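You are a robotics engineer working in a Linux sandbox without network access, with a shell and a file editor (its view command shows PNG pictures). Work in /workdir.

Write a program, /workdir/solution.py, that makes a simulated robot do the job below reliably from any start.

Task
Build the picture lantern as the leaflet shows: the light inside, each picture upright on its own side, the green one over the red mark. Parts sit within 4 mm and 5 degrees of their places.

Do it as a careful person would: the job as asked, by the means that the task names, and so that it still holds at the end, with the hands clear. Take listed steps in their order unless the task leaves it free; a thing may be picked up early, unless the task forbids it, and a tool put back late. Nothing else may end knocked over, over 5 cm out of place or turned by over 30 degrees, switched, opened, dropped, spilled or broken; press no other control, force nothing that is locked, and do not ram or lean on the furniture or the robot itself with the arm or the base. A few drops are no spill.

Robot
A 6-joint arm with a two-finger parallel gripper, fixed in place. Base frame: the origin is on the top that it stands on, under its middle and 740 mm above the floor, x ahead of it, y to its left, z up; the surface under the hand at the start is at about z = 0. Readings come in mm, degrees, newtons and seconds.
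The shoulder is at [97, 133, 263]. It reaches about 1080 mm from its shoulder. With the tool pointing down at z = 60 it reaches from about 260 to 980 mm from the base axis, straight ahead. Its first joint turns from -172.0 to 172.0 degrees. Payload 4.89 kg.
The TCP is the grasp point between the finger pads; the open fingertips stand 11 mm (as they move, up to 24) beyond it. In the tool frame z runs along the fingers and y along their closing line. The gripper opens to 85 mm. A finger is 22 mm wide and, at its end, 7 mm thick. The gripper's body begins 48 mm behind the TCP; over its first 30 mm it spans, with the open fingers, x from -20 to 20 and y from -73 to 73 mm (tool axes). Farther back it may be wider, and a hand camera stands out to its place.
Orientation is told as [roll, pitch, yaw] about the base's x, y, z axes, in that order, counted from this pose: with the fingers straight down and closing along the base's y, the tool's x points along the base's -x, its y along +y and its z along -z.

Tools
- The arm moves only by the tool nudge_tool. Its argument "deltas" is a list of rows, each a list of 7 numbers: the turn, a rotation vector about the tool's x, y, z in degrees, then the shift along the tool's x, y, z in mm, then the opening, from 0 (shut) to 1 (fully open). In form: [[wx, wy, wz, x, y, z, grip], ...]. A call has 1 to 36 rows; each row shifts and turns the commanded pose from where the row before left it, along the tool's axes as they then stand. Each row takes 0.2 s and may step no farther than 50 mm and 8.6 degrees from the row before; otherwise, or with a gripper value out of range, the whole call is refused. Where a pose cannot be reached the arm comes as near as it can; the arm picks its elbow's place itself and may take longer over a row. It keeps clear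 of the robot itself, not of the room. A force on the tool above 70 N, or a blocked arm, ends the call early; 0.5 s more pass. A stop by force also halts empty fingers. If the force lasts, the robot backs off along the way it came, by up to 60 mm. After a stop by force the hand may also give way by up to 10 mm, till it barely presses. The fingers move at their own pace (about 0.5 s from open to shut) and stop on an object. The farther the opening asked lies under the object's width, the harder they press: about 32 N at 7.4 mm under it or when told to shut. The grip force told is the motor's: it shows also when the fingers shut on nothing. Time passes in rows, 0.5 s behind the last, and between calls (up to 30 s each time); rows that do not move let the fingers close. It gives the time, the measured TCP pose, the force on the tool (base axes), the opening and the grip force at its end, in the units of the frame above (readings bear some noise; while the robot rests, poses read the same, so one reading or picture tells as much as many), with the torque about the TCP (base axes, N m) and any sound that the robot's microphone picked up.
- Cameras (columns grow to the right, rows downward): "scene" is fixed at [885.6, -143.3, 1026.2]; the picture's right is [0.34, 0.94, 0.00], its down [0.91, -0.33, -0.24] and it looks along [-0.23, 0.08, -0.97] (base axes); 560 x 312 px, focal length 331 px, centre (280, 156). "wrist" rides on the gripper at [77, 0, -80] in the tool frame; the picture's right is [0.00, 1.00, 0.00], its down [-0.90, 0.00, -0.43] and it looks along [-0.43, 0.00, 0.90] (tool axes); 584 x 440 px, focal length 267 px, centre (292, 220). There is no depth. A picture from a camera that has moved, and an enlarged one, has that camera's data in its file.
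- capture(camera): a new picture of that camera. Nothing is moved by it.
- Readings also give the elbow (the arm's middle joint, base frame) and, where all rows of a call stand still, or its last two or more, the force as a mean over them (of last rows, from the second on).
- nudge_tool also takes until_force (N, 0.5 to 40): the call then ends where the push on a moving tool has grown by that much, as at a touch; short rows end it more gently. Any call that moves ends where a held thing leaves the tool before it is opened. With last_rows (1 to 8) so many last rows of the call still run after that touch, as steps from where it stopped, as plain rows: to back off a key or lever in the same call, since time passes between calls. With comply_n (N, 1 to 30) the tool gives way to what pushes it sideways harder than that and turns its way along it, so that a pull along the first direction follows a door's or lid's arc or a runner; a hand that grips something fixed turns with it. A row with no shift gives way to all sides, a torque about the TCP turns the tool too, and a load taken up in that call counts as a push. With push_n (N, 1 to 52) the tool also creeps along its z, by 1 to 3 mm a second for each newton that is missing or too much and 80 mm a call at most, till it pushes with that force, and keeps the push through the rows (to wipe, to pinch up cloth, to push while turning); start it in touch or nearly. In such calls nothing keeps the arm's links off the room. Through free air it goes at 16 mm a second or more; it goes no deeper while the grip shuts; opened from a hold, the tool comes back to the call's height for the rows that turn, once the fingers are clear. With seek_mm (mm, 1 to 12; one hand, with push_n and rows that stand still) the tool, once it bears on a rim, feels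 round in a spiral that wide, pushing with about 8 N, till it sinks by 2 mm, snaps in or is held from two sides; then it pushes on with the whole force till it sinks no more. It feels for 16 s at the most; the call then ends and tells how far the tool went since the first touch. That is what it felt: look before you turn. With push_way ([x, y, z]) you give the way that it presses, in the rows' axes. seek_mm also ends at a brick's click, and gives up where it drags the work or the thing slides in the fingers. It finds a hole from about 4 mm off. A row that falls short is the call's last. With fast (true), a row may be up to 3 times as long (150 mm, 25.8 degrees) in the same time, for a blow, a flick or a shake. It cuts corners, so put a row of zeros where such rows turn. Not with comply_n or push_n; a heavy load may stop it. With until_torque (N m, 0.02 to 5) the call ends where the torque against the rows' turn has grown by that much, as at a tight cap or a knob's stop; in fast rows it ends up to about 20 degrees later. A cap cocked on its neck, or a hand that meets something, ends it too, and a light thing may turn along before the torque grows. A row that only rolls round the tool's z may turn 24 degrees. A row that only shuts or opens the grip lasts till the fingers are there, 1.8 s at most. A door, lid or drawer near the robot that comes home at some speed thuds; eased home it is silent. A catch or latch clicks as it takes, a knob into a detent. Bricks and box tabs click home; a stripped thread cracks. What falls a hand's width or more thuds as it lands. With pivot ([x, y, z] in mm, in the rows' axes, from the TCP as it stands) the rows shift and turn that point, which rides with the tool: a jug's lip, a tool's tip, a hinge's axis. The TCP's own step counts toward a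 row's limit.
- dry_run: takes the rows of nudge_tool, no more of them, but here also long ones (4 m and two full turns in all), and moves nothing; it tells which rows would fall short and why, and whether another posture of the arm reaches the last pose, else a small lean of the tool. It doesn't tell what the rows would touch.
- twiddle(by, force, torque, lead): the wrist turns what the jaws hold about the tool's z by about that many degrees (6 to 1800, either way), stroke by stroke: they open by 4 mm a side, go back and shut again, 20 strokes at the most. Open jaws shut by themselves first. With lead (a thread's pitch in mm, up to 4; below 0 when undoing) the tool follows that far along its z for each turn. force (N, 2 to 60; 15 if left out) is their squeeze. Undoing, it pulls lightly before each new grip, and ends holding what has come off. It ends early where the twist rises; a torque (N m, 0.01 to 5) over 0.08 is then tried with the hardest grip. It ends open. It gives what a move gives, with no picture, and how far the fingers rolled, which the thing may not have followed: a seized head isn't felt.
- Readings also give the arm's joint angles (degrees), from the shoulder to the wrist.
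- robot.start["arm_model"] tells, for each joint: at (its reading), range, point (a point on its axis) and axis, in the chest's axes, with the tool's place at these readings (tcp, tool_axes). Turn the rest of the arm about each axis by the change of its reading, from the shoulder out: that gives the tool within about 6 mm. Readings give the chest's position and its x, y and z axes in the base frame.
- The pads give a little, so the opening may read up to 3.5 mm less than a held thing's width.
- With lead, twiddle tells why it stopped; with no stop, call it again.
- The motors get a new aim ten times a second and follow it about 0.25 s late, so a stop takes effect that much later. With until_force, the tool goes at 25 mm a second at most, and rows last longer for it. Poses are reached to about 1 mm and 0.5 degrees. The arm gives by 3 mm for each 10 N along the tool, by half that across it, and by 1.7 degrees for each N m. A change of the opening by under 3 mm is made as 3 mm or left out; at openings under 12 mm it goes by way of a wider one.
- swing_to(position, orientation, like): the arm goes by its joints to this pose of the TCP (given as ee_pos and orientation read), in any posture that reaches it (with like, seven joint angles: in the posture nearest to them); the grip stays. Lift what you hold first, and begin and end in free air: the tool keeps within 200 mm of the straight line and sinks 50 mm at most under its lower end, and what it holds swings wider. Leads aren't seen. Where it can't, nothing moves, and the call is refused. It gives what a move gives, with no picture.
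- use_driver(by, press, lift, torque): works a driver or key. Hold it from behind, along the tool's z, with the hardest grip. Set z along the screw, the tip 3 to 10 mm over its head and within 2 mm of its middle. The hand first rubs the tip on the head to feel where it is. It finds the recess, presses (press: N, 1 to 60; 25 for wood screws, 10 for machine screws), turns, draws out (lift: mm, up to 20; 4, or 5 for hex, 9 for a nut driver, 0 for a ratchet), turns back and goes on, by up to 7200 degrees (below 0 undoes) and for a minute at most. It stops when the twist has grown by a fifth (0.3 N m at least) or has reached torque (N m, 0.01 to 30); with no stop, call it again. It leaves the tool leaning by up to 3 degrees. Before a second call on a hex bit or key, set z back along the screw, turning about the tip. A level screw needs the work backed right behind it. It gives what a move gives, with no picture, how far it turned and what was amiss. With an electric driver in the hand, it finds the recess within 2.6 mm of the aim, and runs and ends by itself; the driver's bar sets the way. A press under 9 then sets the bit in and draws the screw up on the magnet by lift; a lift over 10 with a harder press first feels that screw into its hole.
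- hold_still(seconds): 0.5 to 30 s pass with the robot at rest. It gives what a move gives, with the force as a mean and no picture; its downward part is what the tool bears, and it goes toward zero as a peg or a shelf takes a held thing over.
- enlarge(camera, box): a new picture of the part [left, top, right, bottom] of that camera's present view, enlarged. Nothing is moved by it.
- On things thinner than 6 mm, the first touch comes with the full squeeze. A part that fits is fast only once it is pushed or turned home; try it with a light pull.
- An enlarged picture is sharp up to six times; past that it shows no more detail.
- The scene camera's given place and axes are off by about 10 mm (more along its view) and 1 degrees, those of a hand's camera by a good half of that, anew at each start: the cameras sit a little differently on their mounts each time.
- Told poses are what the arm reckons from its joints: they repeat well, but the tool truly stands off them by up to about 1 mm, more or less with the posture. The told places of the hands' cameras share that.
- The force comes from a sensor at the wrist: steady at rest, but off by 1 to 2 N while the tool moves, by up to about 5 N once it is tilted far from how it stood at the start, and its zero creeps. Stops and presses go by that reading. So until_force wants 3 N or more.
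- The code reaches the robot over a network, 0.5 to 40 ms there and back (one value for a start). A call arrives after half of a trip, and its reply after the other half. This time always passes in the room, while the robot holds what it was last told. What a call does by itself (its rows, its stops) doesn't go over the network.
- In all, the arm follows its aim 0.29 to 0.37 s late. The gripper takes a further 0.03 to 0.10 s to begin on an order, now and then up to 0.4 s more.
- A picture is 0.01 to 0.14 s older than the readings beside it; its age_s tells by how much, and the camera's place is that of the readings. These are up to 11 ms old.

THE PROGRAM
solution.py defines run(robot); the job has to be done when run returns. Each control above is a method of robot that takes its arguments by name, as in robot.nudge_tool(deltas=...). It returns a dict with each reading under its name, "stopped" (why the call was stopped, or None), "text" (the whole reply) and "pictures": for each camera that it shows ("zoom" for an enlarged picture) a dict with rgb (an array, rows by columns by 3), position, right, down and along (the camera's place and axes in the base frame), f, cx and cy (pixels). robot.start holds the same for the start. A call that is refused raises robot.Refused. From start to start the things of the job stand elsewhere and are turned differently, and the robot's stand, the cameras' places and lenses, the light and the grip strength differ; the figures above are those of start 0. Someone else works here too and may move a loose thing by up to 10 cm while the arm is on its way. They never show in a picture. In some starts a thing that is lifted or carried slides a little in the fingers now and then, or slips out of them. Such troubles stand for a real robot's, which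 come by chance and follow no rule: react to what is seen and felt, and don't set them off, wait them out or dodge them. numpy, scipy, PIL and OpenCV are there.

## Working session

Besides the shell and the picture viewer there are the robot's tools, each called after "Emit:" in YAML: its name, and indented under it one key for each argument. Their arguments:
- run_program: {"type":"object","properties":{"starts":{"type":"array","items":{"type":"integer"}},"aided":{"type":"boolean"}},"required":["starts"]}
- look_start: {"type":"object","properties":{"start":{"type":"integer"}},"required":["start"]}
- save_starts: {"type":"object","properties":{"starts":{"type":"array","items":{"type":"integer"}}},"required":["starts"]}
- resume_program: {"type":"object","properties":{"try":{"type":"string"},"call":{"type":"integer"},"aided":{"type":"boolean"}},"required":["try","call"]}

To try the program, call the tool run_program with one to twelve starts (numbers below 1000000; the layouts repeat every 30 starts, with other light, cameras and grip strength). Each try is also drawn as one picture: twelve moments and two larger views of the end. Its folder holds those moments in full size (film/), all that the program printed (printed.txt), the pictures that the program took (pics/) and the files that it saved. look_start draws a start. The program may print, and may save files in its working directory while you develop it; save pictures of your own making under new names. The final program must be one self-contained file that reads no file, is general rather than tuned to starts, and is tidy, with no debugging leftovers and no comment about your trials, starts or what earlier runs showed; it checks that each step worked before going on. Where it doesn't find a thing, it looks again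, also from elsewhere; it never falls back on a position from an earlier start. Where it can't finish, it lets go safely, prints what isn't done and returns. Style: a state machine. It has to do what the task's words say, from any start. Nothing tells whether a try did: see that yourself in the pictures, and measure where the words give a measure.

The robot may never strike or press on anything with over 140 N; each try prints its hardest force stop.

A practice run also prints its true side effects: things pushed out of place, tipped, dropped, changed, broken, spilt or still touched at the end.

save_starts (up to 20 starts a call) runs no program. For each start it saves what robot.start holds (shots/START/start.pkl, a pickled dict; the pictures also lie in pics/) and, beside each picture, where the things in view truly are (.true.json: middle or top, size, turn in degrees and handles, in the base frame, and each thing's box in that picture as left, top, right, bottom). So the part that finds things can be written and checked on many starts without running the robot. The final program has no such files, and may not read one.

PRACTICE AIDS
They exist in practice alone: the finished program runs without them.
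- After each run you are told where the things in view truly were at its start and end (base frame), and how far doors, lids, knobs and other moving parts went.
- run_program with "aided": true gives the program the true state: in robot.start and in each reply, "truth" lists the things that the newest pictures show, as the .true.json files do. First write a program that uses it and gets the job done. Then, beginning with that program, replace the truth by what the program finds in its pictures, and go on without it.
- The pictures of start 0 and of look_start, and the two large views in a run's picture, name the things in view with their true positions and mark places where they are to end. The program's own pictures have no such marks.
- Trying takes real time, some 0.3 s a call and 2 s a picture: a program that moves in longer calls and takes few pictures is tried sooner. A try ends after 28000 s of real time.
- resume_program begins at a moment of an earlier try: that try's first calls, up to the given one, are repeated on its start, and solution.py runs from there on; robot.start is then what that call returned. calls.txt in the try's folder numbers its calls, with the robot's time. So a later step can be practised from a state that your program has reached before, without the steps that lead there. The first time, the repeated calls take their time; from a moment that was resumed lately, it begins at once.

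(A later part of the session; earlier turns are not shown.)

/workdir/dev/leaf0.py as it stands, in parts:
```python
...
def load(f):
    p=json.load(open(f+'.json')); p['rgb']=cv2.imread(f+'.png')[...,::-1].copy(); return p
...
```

```bash
cd /workdir && ls && ls src dev runs && cat src/a_head.py src/b_arm.py
```

```text
dev
pics
runs
shots
solution.py
src
start0
dev:
cal0.py
collect.py
k0.npy
lay.py
leaf0.py
leafs.py
lib0.py
list.py
m.png
m2.png
mont.py
scenes0.png
scenes1.png
scenes2.png
vis0.py

runs:
002_start1
004_start20
005_start0
006_start0
007_start0
008_start12
008_start19
008_start5
008_start9
009_start12
009_start19
009_start9
010_start12
010_start2
010_start20
011_start12
011_start14
011_start2
011_start23
011_start27
011_start29
011_start3
011_start5

src:
a_head.py
b_arm.py
"""Builds the picture lantern: light, four posts, four pictures, roof.

Lengths are in mm and angles in degrees. Poses are 4 x 4 matrices.
"""
import itertools
from dataclasses import dataclass, field

import cv2
import numpy as np
from scipy.ndimage import gaussian_filter1d, map_coordinates
from scipy.optimize import least_squares, linear_sum_assignment
from scipy.spatial.transform import Rotation

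X, Y, Z = np.eye(3)
FINGERS_DOWN = np.diag([-1.0, 1.0, -1.0, 1.0])
FULL_OPENING = 85.0


class Trouble(Exception):
    """A step did not work out."""


# ---------------------------------------------------------------- geometry

def pose(at=(0, 0, 0), yaw=0.0, pitch=0.0, roll=0.0):
    result = np.eye(4)
    result[:3, :3] = Rotation.from_euler('ZYX', [yaw, pitch, roll], degrees=True).as_matrix()
    result[:3, 3] = at
    return result


def hand_pose(at, yaw, pitch=0.0, roll=0.0):
    return pose(at, yaw, pitch, roll) @ FINGERS_DOWN


def screw(values):
    """The pose made of a shift and a rotation vector."""
    result = np.eye(4)
    result[:3, :3] = cv2.Rodrigues(np.radians(np.asarray(values[3:6], float)))[0]
    result[:3, 3] = values[:3]
    return result


def unscrew(frame):
    return np.r_[frame[:3, 3], Rotation.from_matrix(frame[:3, :3]).as_rotvec(degrees=True)]


def inverse(frame):
    return np.linalg.inv(frame)


def carry(frame, points):
    return np.asarray(points) @ frame[:3, :3].T + frame[:3, 3]


def shifted(frame, by):
    result = frame.copy()
    result[:3, 3] += by
    return result


def place_of(frame):
    return frame[:3, 3].copy()


def yaw_of(frame):
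    return np.degrees(np.arctan2(frame[1, 0], frame[0, 0]))


def tilt_of(frame):
    return np.degrees(np.arccos(np.clip(frame[2, 2], -1, 1)))


def heading(angle):
    return np.array([np.cos(np.radians(angle)), np.sin(np.radians(angle)), 0.0])


def bearing(vector):
    return np.degrees(np.arctan2(vector[1], vector[0]))


def nearest(angle, to, period=360.0):
    return to + (angle - to + period / 2) % period - period / 2


def at_height(point, height):
    return np.array([point[0], point[1], height], float)


def length(vector):
    return float(np.linalg.norm(vector))


def grid(*axes):
    return np.stack(np.meshgrid(*axes, indexing='ij'), -1).reshape(-1, len(axes)).astype(float)


def span(reach, step):
    count = int(np.ceil(reach / step))
    return np.arange(-count, count + 1) * float(step)


# --------------------------------------------------------------------- arm

class Arm:
    """Moves the tool to poses in the base frame and keeps the newest readings."""

    ROW_TIME = 0.2
    ROWS_PER_CALL = 36
    TURN_PER_ROW = 7.5

    def __init__(self, robot):
        self.robot = robot
        points = np.array(robot.start['arm_model']['point'], float)
        axes = np.array(robot.start['arm_model']['axis'], float)
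        self.column = at_height(points[0], 0)
        self.sideways = (points[-1] - points[0]) @ axes[1]
        self.tool_length = 242.0
        self.take(robot.start)
        self.aim = self.pose.copy()
        self.asked_opening = FULL_OPENING

    def take(self, reply):
        roll, pitch, yaw = reply['orientation']
        self.pose = hand_pose(reply['ee_pos'], yaw, pitch, roll)
        self.opening = reply['opening']
        self.force = np.array(reply['force'], float)
        self.text = reply['text']
        self.stopped = reply['stopped']

    @property
    def place(self):
        return place_of(self.pose)

    @property
    def yaw(self):
        return self.angles(self.aim)[0]

    def swing(self, tool):
        """The first joint's angle with the tool at this pose."""
        wrist = carry(tool, -self.tool_length * Z) - self.column
        return bearing(wrist) - np.degrees(np.arcsin(min(1.0, self.sideways / length(wrist[:2]))))

    def angles(self, tool):
        """Yaw, pitch and roll; the yaw is counted so that the wrist stays within its range."""
        angles = Rotation.from_matrix((tool @ FINGERS_DOWN)[:3, :3]).as_euler('ZYX', degrees=True)
        angles[0] = nearest(angles[0], self.swing(tool))
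        return angles

    def twist(self, tool):
        """How far the wrist is turned from the middle of its range."""
        return abs(self.angles(tool)[0] - self.swing(tool))

    def path(self, start, goal, speed):
        first, last = self.angles(start), self.angles(goal)
        way = place_of(goal) - place_of(start)
        turn = max(length(last - first), length(unscrew(inverse(start) @ goal)[3:]))
        count = max(1, int(np.ceil(max(length(way) / (speed * self.ROW_TIME), turn / self.TURN_PER_ROW))))
        weights = np.ones(count)
        if count > 1 and speed > 60:
            weights = np.r_[0.5, np.ones(count - 1), 0.5]
        return [hand_pose(place_of(start) + share * way, *(first + share * (last - first)))
                for share in np.cumsum(weights) / weights.sum()]

    def send(self, poses, **options):
        """Runs one call through these poses; tells whether it ran to its end."""
        rows = []
        for before, after in zip([self.aim] + poses, poses):
            step = unscrew(inverse(before) @ after)
            rows.append([float(v) for v in (*step[3:], *step[:3], self.asked_opening / FULL_OPENING)])
        start = self.aim
        self.take(self.robot.nudge_tool(deltas=rows, **options))
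        miss = unscrew(inverse(poses[-1]) @ self.pose)
        if self.stopped and "on the row's line" in self.stopped:
            way = place_of(poses[-1]) - place_of(start)
            self.aim = shifted(start, way * ((self.place - place_of(start)) @ way) / max(way @ way, 1e-9))
        elif self.stopped or 'out of reach' in self.text or length(miss[:3]) > 12 or length(miss[3:]) > 3:
            self.aim = self.pose.copy()
        else:
            free = length(self.force) < 3.5
            self.aim = poses[-1] @ screw(miss * (0.15 if free else 0.0))
            return True
        return False

    def move(self, *goals, speed=200.0):
        """Goes through free air by way of these poses."""
        poses = []
        for start, goal in zip((self.aim,) + goals, goals):
            poses += self.path(start, goal, speed)
        for first in range(0, len(poses), self.ROWS_PER_CALL):
            if not self.send(poses[first:first + self.ROWS_PER_CALL]):
                raise Trouble('a move ended early (%s)' % (self.stopped or 'out of reach'))

    def travel(self, goal, height, speed=200.0):
        """Goes up to a clear height, across, and down to the goal."""
        goals = []
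        if length((place_of(goal) - self.place)[:2]) > 25 or length(self.angles(goal) - self.angles(self.aim)) > 15:
            goals = [shifted(end, Z * (height - end[2, 3])) for end in (self.aim, goal) if end[2, 3] < height - 1]
        self.move(*goals, goal, speed=speed)

    def shift(self, by, speed=100.0):
        self.move(shifted(self.aim, by), speed=speed)

    def feel(self, by, force, speed=20.0):
        """Goes straight on until it meets this force; tells whether it met it."""
        poses = self.path(self.aim, shifted(self.aim, by), speed)
        for first in range(0, len(poses), self.ROWS_PER_CALL):
            if not self.send(poses[first:first + self.ROWS_PER_CALL], until_force=force):
                if self.stopped and 'as much as was asked' in self.stopped:
                    return True
                raise Trouble('a move ended early (%s)' % (self.stopped or 'out of reach'))
        return False

    def set_opening(self, opening):
        self.asked_opening = float(np.clip(opening, 0, FULL_OPENING))
        self.send([self.aim])
```

```bash
cd /workdir && cat dev/vis0.py dev/cal0.py dev/collect.py dev/mont.py
```

```text
import numpy as np, cv2, pickle
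from scipy.spatial.transform import Rotation as Rot
from scipy.optimize import least_squares
from scipy.ndimage import map_coordinates, gaussian_filter1d
def Rz(a):
    c,s=np.cos(np.radians(a)),np.sin(np.radians(a)); return np.array([[c,-s,0],[s,c,0],[0,0,1]])
class View:
    def __init__(s,p):
        s.rgb=p['rgb']; s.C=np.array(p['position'],float)
        M=np.array([p['right'],p['down'],p['along']],float).T; u,_,vt=np.linalg.svd(M); s.M=u@vt
        s.f=p['f']; s.c=np.array([p['cx'],p['cy']])-0.5
    def pose(s,k):
        return s.C+s.M@k[:3], s.M@Rot.from_rotvec(np.radians(k[3:6])).as_matrix()
    def proj(s,X,k):
        C,M=s.pose(k); d=(X-C)@M
        return s.c+s.f*d[...,:2]/d[...,2:]
    def ortho(s,k,O,ex,ey,w,h,res):
        gx,gy=np.meshgrid(np.arange(-w,w+1e-6,res),np.arange(-h,h+1e-6,res))
        uv=s.proj(O+gx[...,None]*ex+gy[...,None]*ey,k).astype(np.float32)
        return cv2.remap(s.rgb,uv[...,0],uv[...,1],cv2.INTER_CUBIC)
def edges(v,k,img,X,T,L,sign=0):
    p=v.proj(X,k); t=v.proj(X+T*0.5,k)-p; t/=np.linalg.norm(t,axis=1)[:,None]; n=np.c_[t[:,1],-t[:,0]]
    s=np.arange(-L,L+.01,.5)
    P=p[:,None,None]+n[:,None,None]*s[None,:,None,None]+t[:,None,None]*np.arange(-2,3)[None,None,:,None]
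    pr=map_coordinates(img,[P[...,1],P[...,0]],order=1,mode='nearest').mean(2)
    g=gaussian_filter1d(pr,1.5,axis=1,order=1,mode='nearest')*2
    g=np.abs(g) if sign==0 else g*sign
    i=np.clip(g.argmax(1),1,len(s)-2); r=np.arange(len(p)); a,b,c=g[r,i-1],g[r,i],g[r,i+1]
    off=s[i]+.25*(a-c)/np.minimum(a-2*b+c,-1e-9)
    H,W=img.shape; ok=(p[:,0]>3)&(p[:,0]<W-4)&(p[:,1]>3)&(p[:,1]<H-4)&(abs(off)<L)
    return p+n*off[:,None],n,np.where(ok,b,0)
def square(h,z,m,n,c=(0,0)):
    t=np.linspace(-m,m,n); X=[];T=[]
    for a in (0,90,180,270):
        X.append(np.c_[np.full(n,h),t,np.full(n,z)]@Rz(a).T); T.append(np.tile(Rz(a)[:,1],(n,1)))
    return np.vstack(X)+[c[0],c[1],0],np.vstack(T)
import sys; sys.path.insert(0,'dev')
from vis0 import *
log=pickle.load(open('runs/006_start0/log.pkl','rb'))
V=[View(l['pic']) for l in log if l['name']=='base']
x=np.r_[np.zeros(6),600,-44,28,39,63]
def model(x):
    X,T=square(x[10],0,55,24); return X@Rz(x[9]).T+x[6:9],T@Rz(x[9]).T
for L in (25,12,6,3,3):
    obs=[]
    for v in V:
        X,T=model(x); g=np.log(v.rgb.astype(float).max(2)+20)
        q,n,s=edges(v,x[:6],g,X,T,L)
        C,_=v.pose(x[:6]); out=np.cross(T,[0,0,1]); hid=((C-X)*out).sum(1)<-3
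        X0,_=square(63,0,55,24); red=(abs(X0[:,0])<21)&(X0[:,1]<-60)
        obs.append((q,n,(s>0.05)&hid&~red))
    def res(x):
        X,_=model(x)
        return np.concatenate([((v.proj(X,x[:6])-q)*n).sum(1)[ok] for v,(q,n,ok) in zip(V,obs)]+[x[:3]/10,x[3:6]/1,[(x[10]-63)*.1]])
    r=least_squares(res,x,loss='soft_l1',f_scale=.5); x=r.x
    print(np.round(x,2),np.median(abs(r.fun)))
X,_=model(x)
for v,(q,n,ok) in zip(V,obs):
    e=((v.proj(X,x[:6])-q)*n).sum(1); print([round(float(np.median(e[i*24:i*24+24][ok[i*24:i*24+24]])),2) if ok[i*24:i*24+24].sum()>3 else None for i in range(4)])
np.save('dev/k0.npy',x)
R=Rz(x[9]); ims=[v.ortho(x[:6],x[6:9],R[:,0],-R[:,1],70,70,.125) for v in V]
m=np.median(ims,0); m=np.clip(m*2.2,0,255).astype(np.uint8)
for t in range(-70,71,10):
    i=int((t+70)/.125); cv2.line(m,(i,0),(i,15),(0,0,255)); cv2.line(m,(0,i),(15,i),(0,0,255)); cv2.putText(m,str(t),(i,28),0,.4,(0,0,255))
cv2.imwrite('dev/m.png',m[...,::-1])
g=np.median(ims,0).mean(2)
for y in (-45,45):
    pr=g[int((y+70)/.125)-30:int((y+70)/.125)+30].mean(0); d=gaussian_filter1d(pr,1.5,order=1)
    print([(round(i*.125-70,2),round(d[i],1)) for i in range(1,len(d)-1) if abs(d[i])>.7 and abs(d[i])>=abs(d[i-1]) and abs(d[i])>abs(d[i+1])])
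import pickle
def run(robot):
    tr=robot.start['truth']; log=[]
    T=lambda n,tr=tr:[t for t in tr if t['name']==n]
    a=Arm(robot)
    def shot(name,box=None):
        r=robot.capture(camera='wrist') if box is None else robot.enlarge(camera='wrist',box=box)
        log.append(dict(name=name,pic=list(r['pictures'].values())[0],tool=a.pose,opening=a.opening,truth=r['truth'])); return r['truth']
    def view(P,yaw,d,pitch=0,ang=20):
        H=hand_pose([0,0,0],yaw,pitch); cam=np.array([77,0,-80.])+d*np.array([-np.sin(np.radians(ang)),0,np.cos(np.radians(ang))])
        return shifted(H,np.array(P)-carry(H,cam))
    try:
        a.shift(Z*(420-a.place[2]),200)
        L=T('leaflet')[0]; u=heading(L['yaw']);n=heading(L['yaw']-90); up=-n*.5+Z*.866; c=np.array(L['centre'])
        a.move(hand_pose(at_height(c+n*90+u*40,440),L['yaw']+90,5)); shot('leaflet')
        top=at_height(c-n*57,263); G=hand_pose(top+up*8+u*100,L['yaw'],0,-30)
        a.asked_opening=55
        st=unscrew(inverse(a.aim)@shifted(G,Z*100-u*150)); r=robot.dry_run(deltas=[[float(v) for v in (*st[3:],*st[:3],1)]]); print(r); st=unscrew(inverse(a.aim)@shifted(G,Z*100)); r=robot.dry_run(deltas=[[float(v) for v in (*st[3:],*st[:3],1)]]); print(r); a.move(shifted(G,Z*100)); print(a.text.split('\n')[7]); a.move(shifted(G,up*60)); shot('leaflet edge'); a.move(G,speed=60); a.set_opening(0); print('op',a.opening); a.shift(Z*1); a.shift(heading(L['yaw']+15)*130,75); print(a.force); a.shift(-Z*1); a.set_opening(55); a.shift(up*60); a.shift(Z*90,200)
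        a.asked_opening=85
        B=T('lantern base')[0]; b=at_height(B['centre'],26); ly=L['yaw']
        a.move(view(b+n*30,ly+90,620,15,15)); tr2=shot('overview')
        for k,(dy,pitch,d) in enumerate(((90,0,230),(0,0,230),(-90,0,230),(0,25,260))):
            y=nearest(B['yaw'],20,90)+dy
            a.move(view(b,y,d,pitch,17)); shot('base',[146,70,438,290])
        P=at_height(T('puck light',tr2)[0]['centre'] if T('puck light',tr2) else T('puck light')[0]['centre'],20)
        a.travel(hand_pose(P+Z*160,ly+90),250); t=T('puck light',shot('puck'));
        if t: P=at_height(t[0]['centre'],20)
        a.travel(hand_pose(P+Z*65,ly+90),130); shot('puck',[146,110,438,330])
        t=T('lantern roof')[0]; P=at_height(t['centre'],0); y=nearest(t['yaw'],ly,90)
        a.travel(hand_pose(P+Z*200,y),250); shot('roof'); a.move(hand_pose(P+Z*115,y)); shot('roof')
        ps=T('grooved post'); pn=T('picture panel'); y=ps[0]['yaw']; C=np.mean([t['centre'] for t in ps+pn],0)
        a.travel(view(at_height(C,40),y+90,400,0,18),300); shot('tray')
        a.asked_opening=42
        for t in ps[::3]:
            a.travel(hand_pose(at_height(t['centre'],175),y),175); shot('post',[146,110,438,330])
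        a.asked_opening=20
        for t in pn[:2]:
            a.travel(hand_pose(at_height(t['centre'],165),y),175); shot('panel',[146,110,438,330])
    except Trouble as e:
        print('TROUBLE',e,a.text)
    pickle.dump(log,open('log.pkl','wb'))
import sys,cv2,numpy as np
out=sys.argv[1]; cols=int(sys.argv[2]); sc=float(sys.argv[3]); fs=sys.argv[4:]
ims=[cv2.imread(f) for f in fs]
ims=[cv2.resize(i,None,fx=sc,fy=sc,interpolation=cv2.INTER_CUBIC if sc>1 else cv2.INTER_AREA) for i in ims]
h=max(i.shape[0] for i in ims); w=max(i.shape[1] for i in ims)
rows=(len(ims)+cols-1)//cols
m=np.zeros((rows*h,cols*w,3),np.uint8)
for k,i in enumerate(ims):
    r,c=divmod(k,cols); m[r*h:r*h+i.shape[0],c*w:c*w+i.shape[1]]=i
    cv2.putText(m,fs[k].split('/')[-1][:-4],(c*w+3,r*h+12),0,0.4,(0,255,255),1)
cv2.imwrite(out,m)
```

View /workdir/start0/pics/000_scene.png

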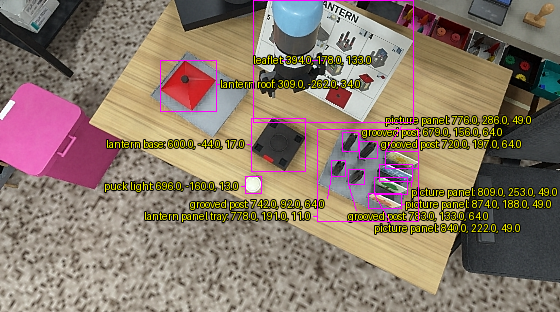

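```bash
cd /workdir && cat > dev/showlog.py <<'E'
import sys,pickle,cv2,numpy as np
log=pickle.load(open(sys.argv[1],'rb')); sc=float(sys.argv[2]); cols=int(sys.argv[3])
idx=[int(a) for a in sys.argv[4:]] or range(len(log))
ims=[]
for i in idx:
    im=log[i]['pic']['rgb'][...,::-1].copy()
    if im.shape[:2]!=(440,584): im=cv2.resize(im,(584,440))
    im=cv2.resize(im,None,fx=sc,fy=sc,interpolation=cv2.INTER_AREA if sc<1 else cv2.INTER_CUBIC)
    cv2.putText(im,'%d %s'%(i,log[i]['name']),(3,12),0,0.45,(0,255,255),1); ims.append(im)
while len(ims)%cols: ims.append(np.zeros_like(ims[0]))
cv2.imwrite('dev/m.png',np.vstack([np.hstack(ims[i:i+cols]) for i in range(0,len(ims),cols)]))
E
python3 dev/showlog.py runs/011_start12/log.pkl 0.7 4; python3 -c "
import pickle
for s in (12,2,29,3,23,27,5,14):
    l=pickle.load(open('runs/011_start%d/log.pkl'%s,'rb')); print(s,len(l), l[0]['pic']['f'], l[0]['pic'].keys())
l=pickle.load(open('runs/011_start12/log.pkl','rb'));print(l[2]['truth'])
"
```

```text
12 16 266.9 dict_keys(['position', 'right', 'down', 'along', 'f', 'cx', 'cy', 'age_s', 'rgb'])
2 16 266.9 dict_keys(['position', 'right', 'down', 'along', 'f', 'cx', 'cy', 'age_s', 'rgb'])
29 16 266.9 dict_keys(['position', 'right', 'down', 'along', 'f', 'cx', 'cy', 'age_s', 'rgb'])
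3 16 266.9 dict_keys(['position', 'right', 'down', 'along', 'f', 'cx', 'cy', 'age_s', 'rgb'])
23 16 266.9 dict_keys(['position', 'right', 'down', 'along', 'f', 'cx', 'cy', 'age_s', 'rgb'])
27 16 266.9 dict_keys(['position', 'right', 'down', 'along', 'f', 'cx', 'cy', 'age_s', 'rgb'])
5 16 266.9 dict_keys(['position', 'right', 'down', 'along', 'f', 'cx', 'cy', 'age_s', 'rgb'])
14 16 266.9 dict_keys(['position', 'right', 'down', 'along', 'f', 'cx', 'cy', 'age_s', 'rgb'])
[{'name': 'lantern base', 'centre': [549.0, 47.0, 17.0], 'size': [126.0, 126.0, 33.0], 'yaw': 72.0, 'tilt': 0, 'foot_top_z': [0.0, 33.0]}, {'name': 'puck light', 'centre': [737.0, -21.0, 13.0], 'size': [50.0, 50.0, 26.0], 'yaw': 93.0, 'tilt': 0, 'foot_top_z': [0.0, 26.0]}, {'name': 'lantern roof', 'centre': [363.0, -211.0, 34.0], 'size': [132.0, 132.0, 60.0], 'yaw': 54.0, 'tilt': 0, 'foot_top_z': [4.0, 64.0]}, {'name': 'grooved post', 'centre': [661.0, 210.0, 64.0], 'size': [20.0, 20.0, 120.0], 'yaw': 43.0, 'tilt': 0, 'foot_top_z': [4.0, 124.0]}, {'name': 'picture panel', 'centre': [794.0, 303.0, 49.0], 'size': [78.0, 3.0, 90.0], 'yaw': 43.0, 'tilt': 1, 'foot_top_z': [4.0, 94.0]}, {'name': 'grooved post', 'centre': [703.0, 249.0, 64.0], 'size': [20.0, 20.0, 120.0], 'yaw': 43.0, 'tilt': 0, 'foot_top_z': [4.0, 124.0]}, {'name': 'picture panel', 'centre': [857.0, 235.0, 49.0], 'size': [78.0, 3.0, 90.0], 'yaw': 43.0, 'tilt': 1, 'foot_top_z': [4.0, 94.0]}, {'name': 'grooved post', 'centre': [722.0, 144.0, 64.0], 'size': [20.0, 20.0, 120.0], 'yaw': 43.0, 'tilt': 0, 'foot_top_z': [4.0, 124.0]}, {'name': 'picture panel', 'centre': [763.0, 336.0, 49.0], 'size': [78.0, 3.0, 90.0], 'yaw': 43.0, 'tilt': 1, 'foot_top_z': [4.0, 94.0]}, {'name': 'grooved post', 'centre': [765.0, 183.0, 64.0], 'size': [20.0, 20.0, 120.0],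 'yaw': 43.0, 'tilt': 0, 'foot_top_z': [4.0, 124.0]}, {'name': 'picture panel', 'centre': [824.0, 270.0, 49.0], 'size': [78.0, 3.0, 90.0], 'yaw': 43.0, 'tilt': 1, 'foot_top_z': [4.0, 94.0]}]
```

View /workdir/dev/m.png

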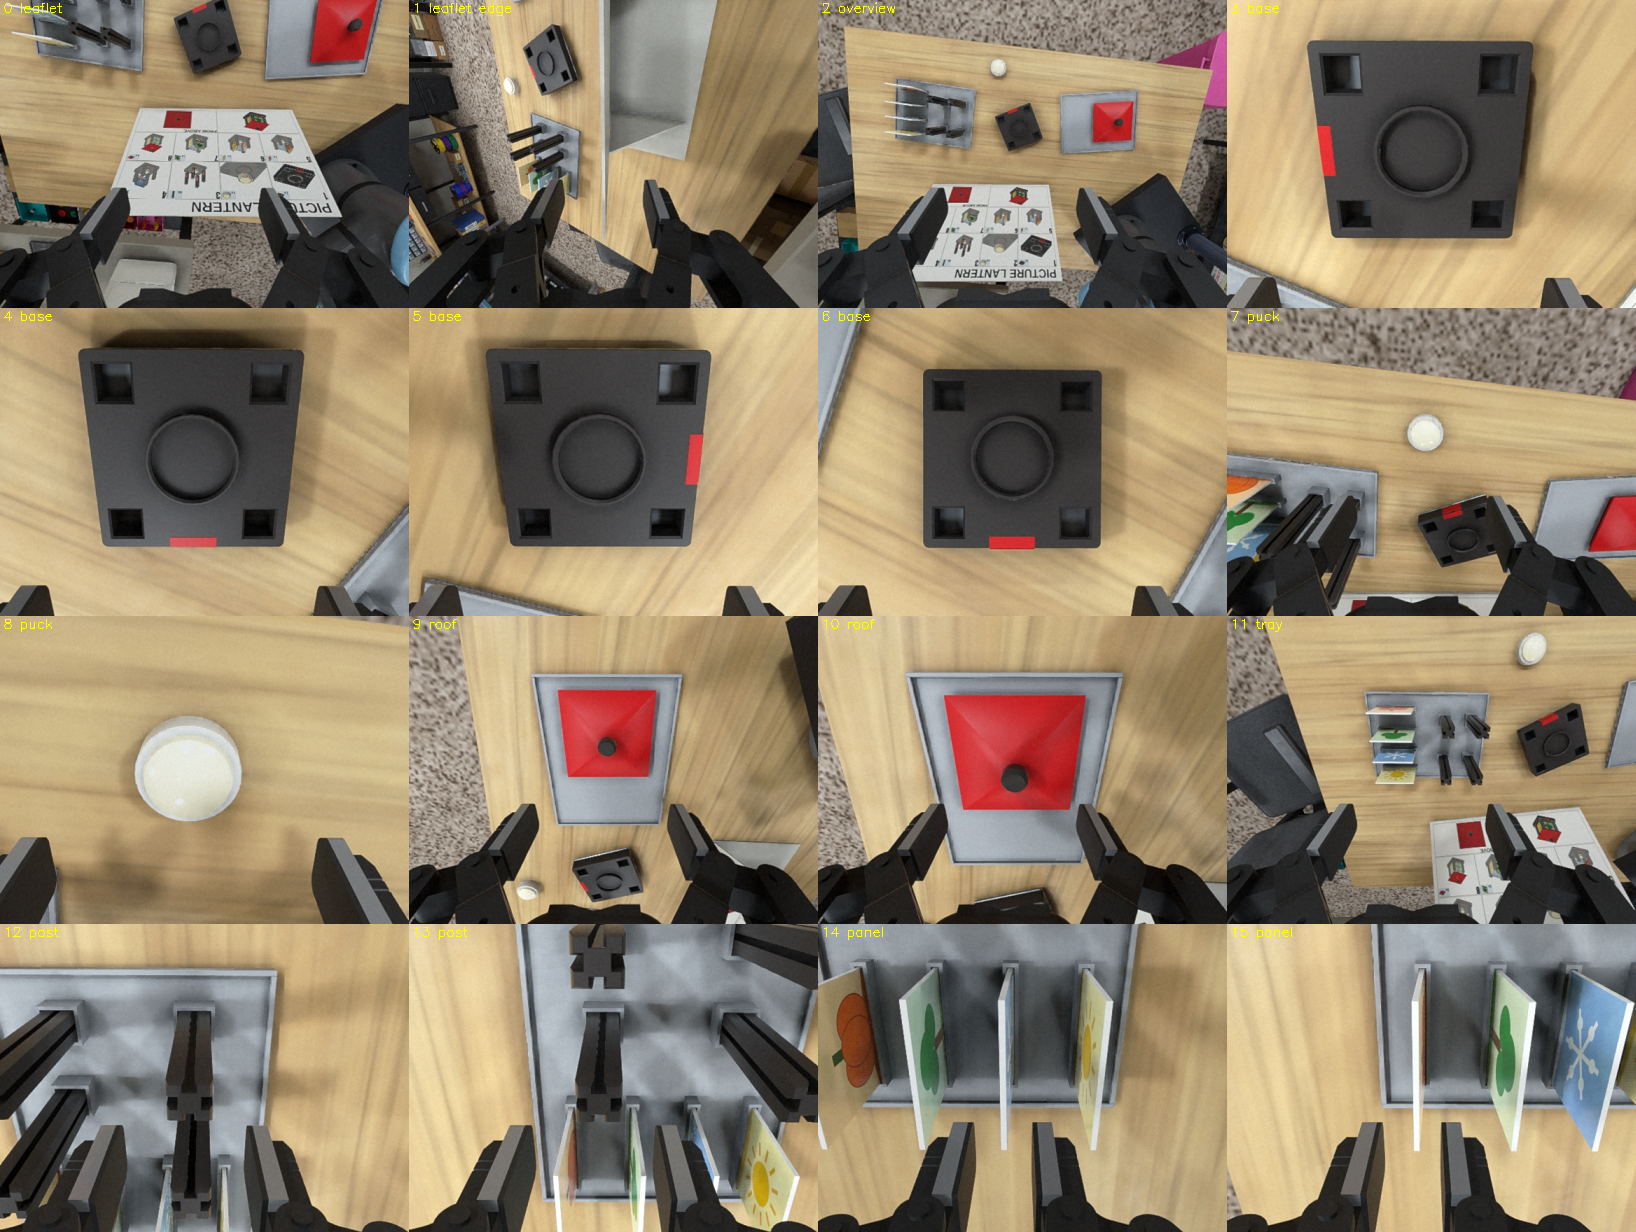

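```bash
cd /workdir && cat > dev/showx.py <<'E'
import sys,pickle,cv2,numpy as np,glob
fs=['runs/010_start20']+['runs/011_start%d'%s for s in (12,2,29,3,23,27,5,14)]
sc=float(sys.argv[1]); ims=[]
for i in [int(a) for a in sys.argv[2:]]:
  for f in fs:
    log=pickle.load(open(f+'/log.pkl','rb'))
    im=log[i]['pic']['rgb'][...,::-1].copy()
    im=cv2.resize(im,None,fx=sc,fy=sc,interpolation=cv2.INTER_AREA if sc<1 else cv2.INTER_CUBIC)
    cv2.putText(im,'%s %d %s'%(f[-7:],i,log[i]['name']),(3,12),0,0.45,(0,255,255),1); ims.append(im)
cols=3
cv2.imwrite('dev/m.png',np.vstack([np.hstack(ims[i:i+cols]) for i in range(0,len(ims),cols)]))
E
python3 dev/showx.py 0.9 2; cp dev/m.png dev/m2.png; python3 dev/showx.py 0.9 11
```

```text
(no output)
```

View /workdir/dev/m2.png

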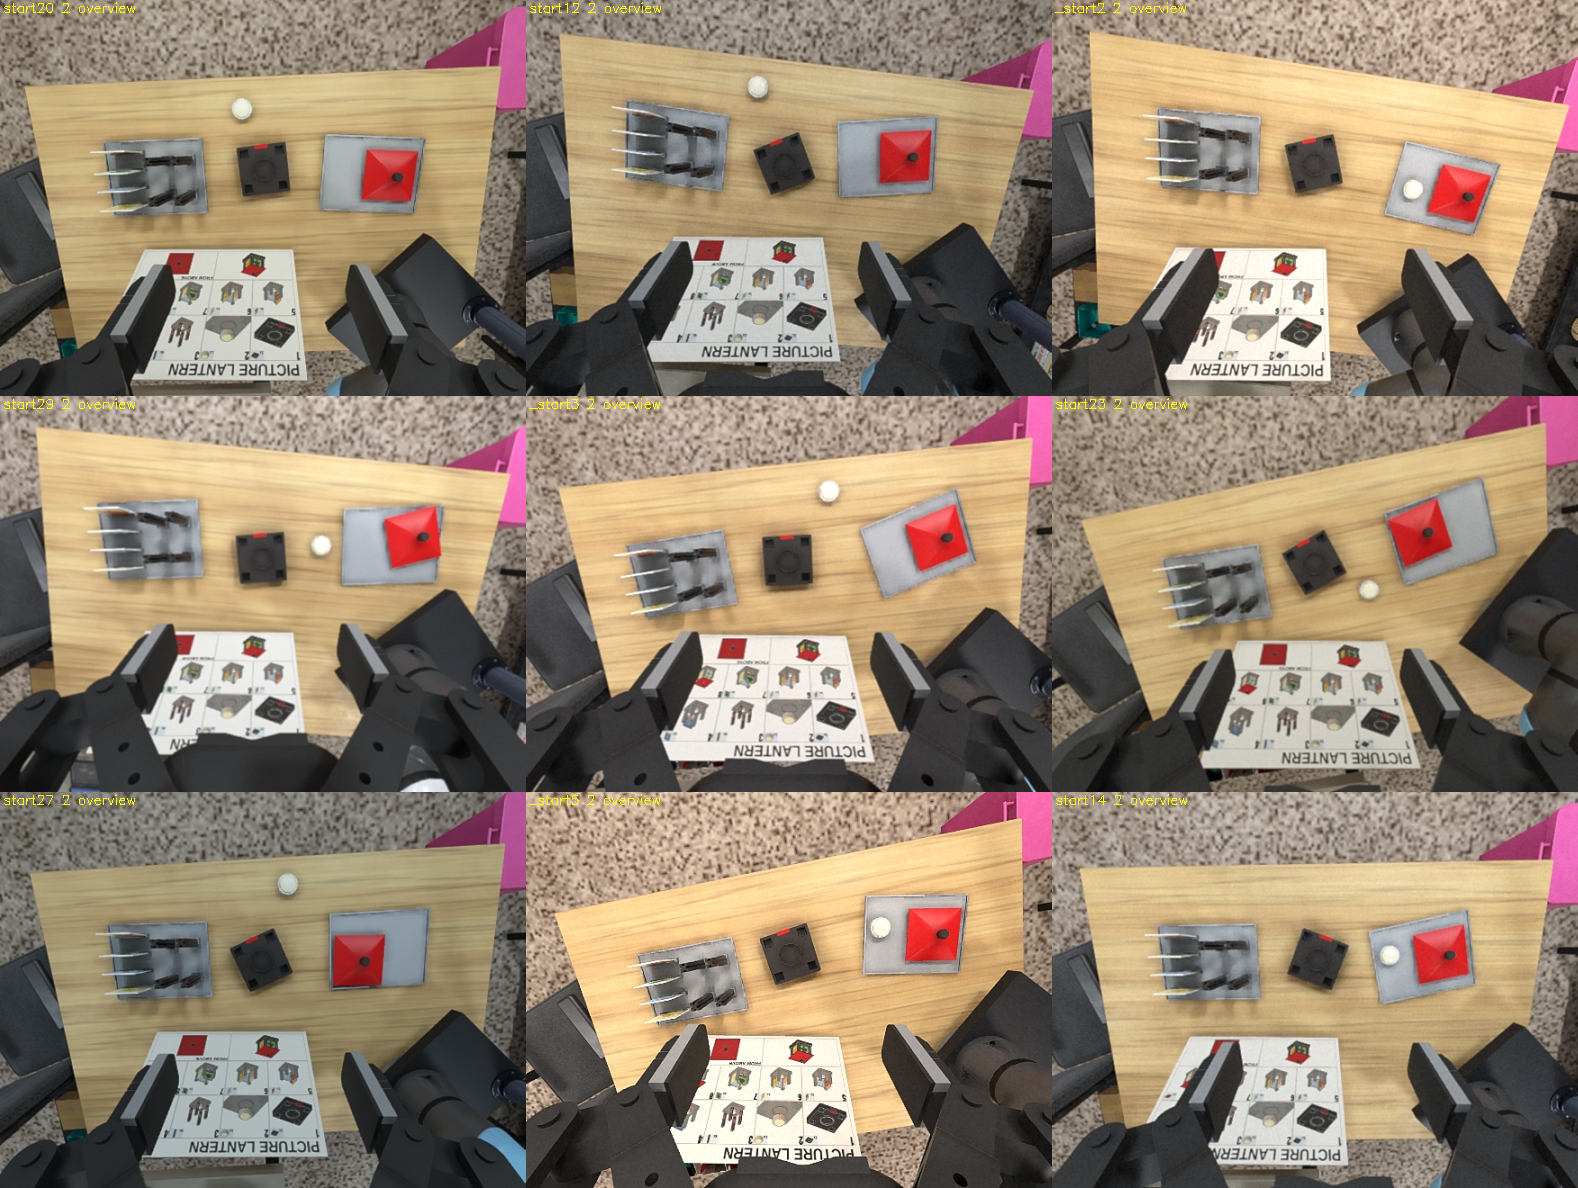

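View /workdir/dev/m.png

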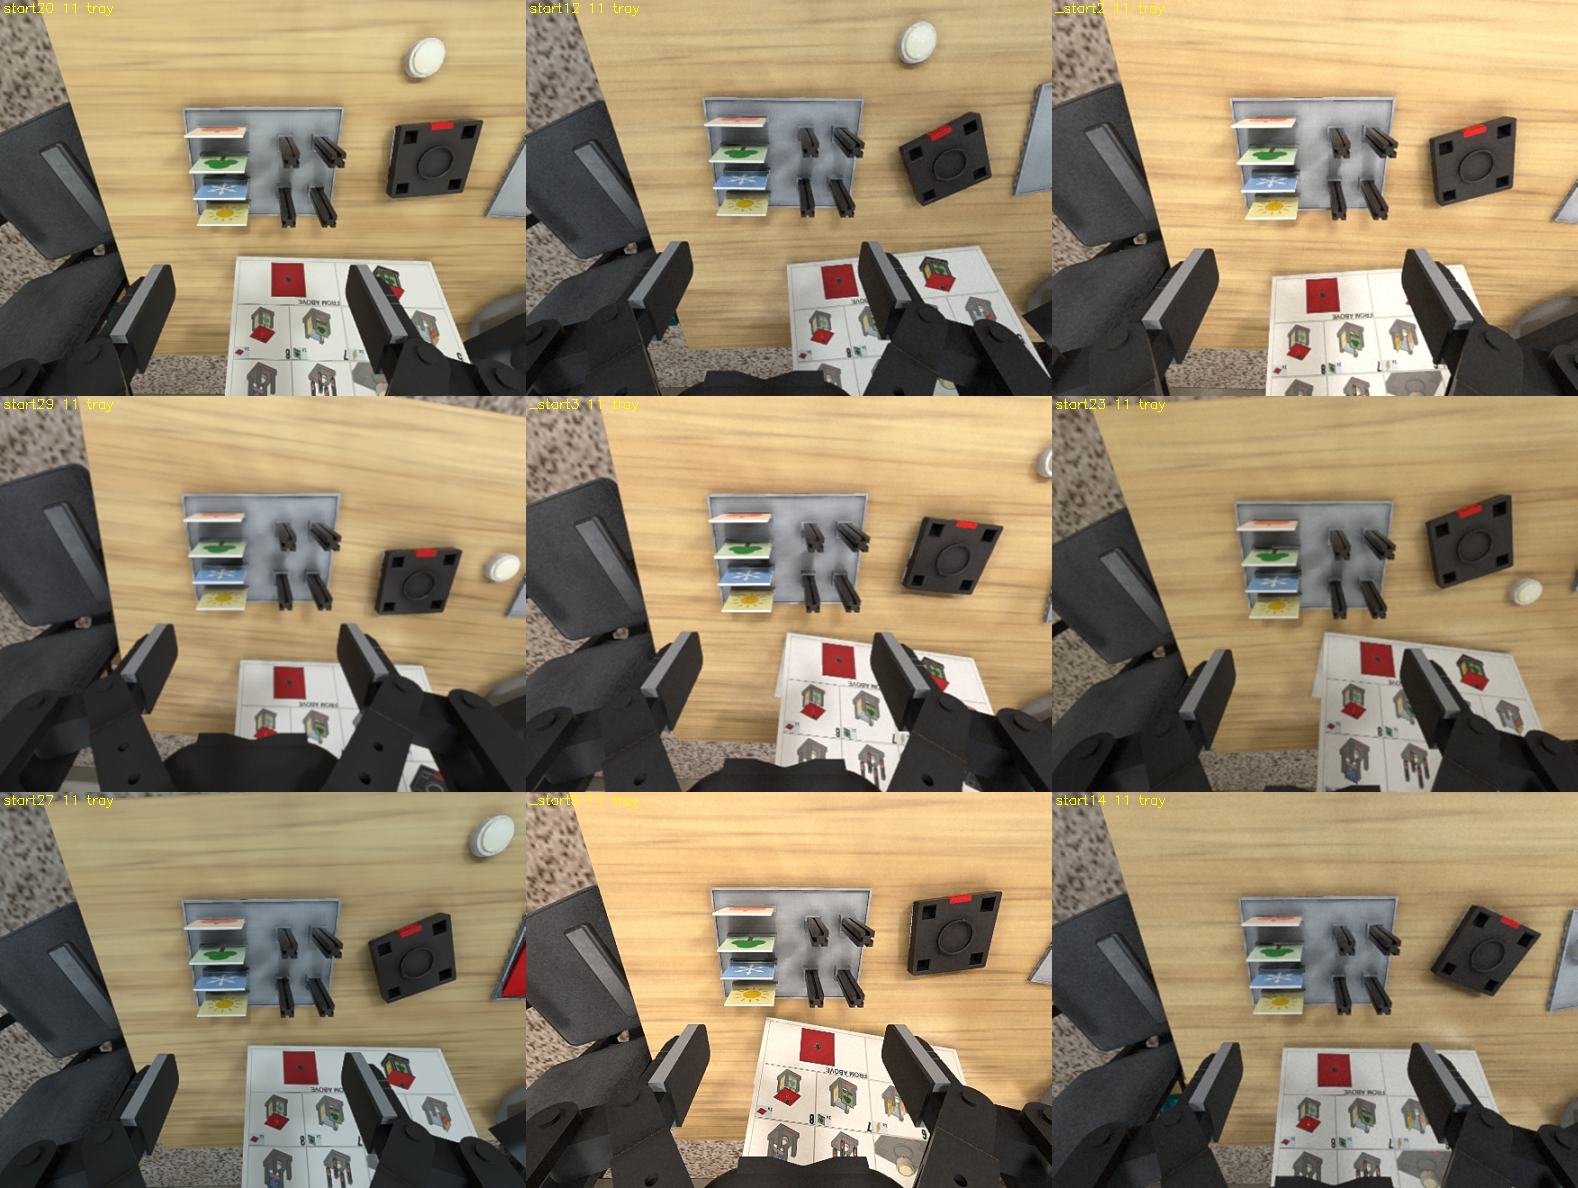

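```bash
cd /workdir && python3 -c "
import pickle,json,glob
for f in ['runs/010_start20']+['runs/011_start%d'%s for s in (12,2,29,3,23,27,5,14)]:
    l=pickle.load(open(f+'/log.pkl','rb'))
    s=int(f.split('start')[1])
    t0=json.load(open(glob.glob('shots/%d/pics/*scene.true.json'%s)[0]))
    t0=t0 if isinstance(t0,list) else t0.get('things',t0)
    for nm in ('lantern roof','puck light','lantern base'):
        seq=[(t['centre'],t['yaw'],t.get('tilt')) for t in t0 if t['name']==nm]
        for e in l:
            for t in e['truth']:
                if t['name']==nm and (not seq or seq[-1][0]!=t['centre']): seq.append((t['centre'],t['yaw'],t.get('tilt')))
        print(s,nm,seq)
"; python3 dev/showx.py 0.9 10
```

```text
20 lantern roof [([296.0, -269.0, 34.0], 41.0, 0)]
20 puck light [([692.0, -130.0, 13.0], 85.0, 0)]
20 lantern base [([549.0, -57.0, 17.0], 50.0, 0)]
12 lantern roof [([363.0, -211.0, 34.0], 54.0, 0)]
12 puck light [([737.0, -21.0, 13.0], 93.0, 0)]
12 lantern base [([549.0, 47.0, 17.0], 72.0, 0)]
2 lantern roof [([269.0, -296.0, 34.0], 40.0, 0)]
2 puck light [([354.0, -204.0, 17.0], 62.0, 0)]
2 lantern base [([562.0, -37.0, 17.0], 65.0, 0)]
29 lantern roof [([286.0, -250.0, 34.0], -115.0, 0)]
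29 puck light [([424.0, -53.0, 13.0], -151.0, 0)]
29 lantern base [([499.0, 89.0, 17.0], 55.0, 0)]
3 lantern roof [([341.0, -279.0, 34.0], 62.0, 0)]
3 puck light [([634.0, -188.0, 13.0], 104.0, 0)]
3 lantern base [([605.0, 10.0, 17.0], 42.0, 0)]
23 lantern roof [([385.0, -48.0, 34.0], 58.0, 0)]
23 puck light [([407.0, 146.0, 13.0], -154.0, 0)]
23 lantern base [([570.0, 168.0, 17.0], 63.0, 0)]
27 lantern roof [([397.0, -156.0, 34.0], 133.0, 0)]
27 puck light [([666.0, -171.0, 13.0], -74.0, 0)]
27 lantern base [([589.0, 15.0, 17.0], 66.0, 0)]
5 lantern roof [([330.0, -197.0, 34.0], 35.0, 0)]
5 puck light [([454.0, -134.0, 17.0], 64.0, 0)]
5 lantern base [([604.0, 51.0, 17.0], 53.0, 0)]
14 lantern roof [([389.0, -217.0, 34.0], 57.0, 0)]
14 puck light [([486.0, -120.0, 17.0], 47.0, 0)]
14 lantern base [([613.0, 18.0, 17.0], 24.0, 0)]
```

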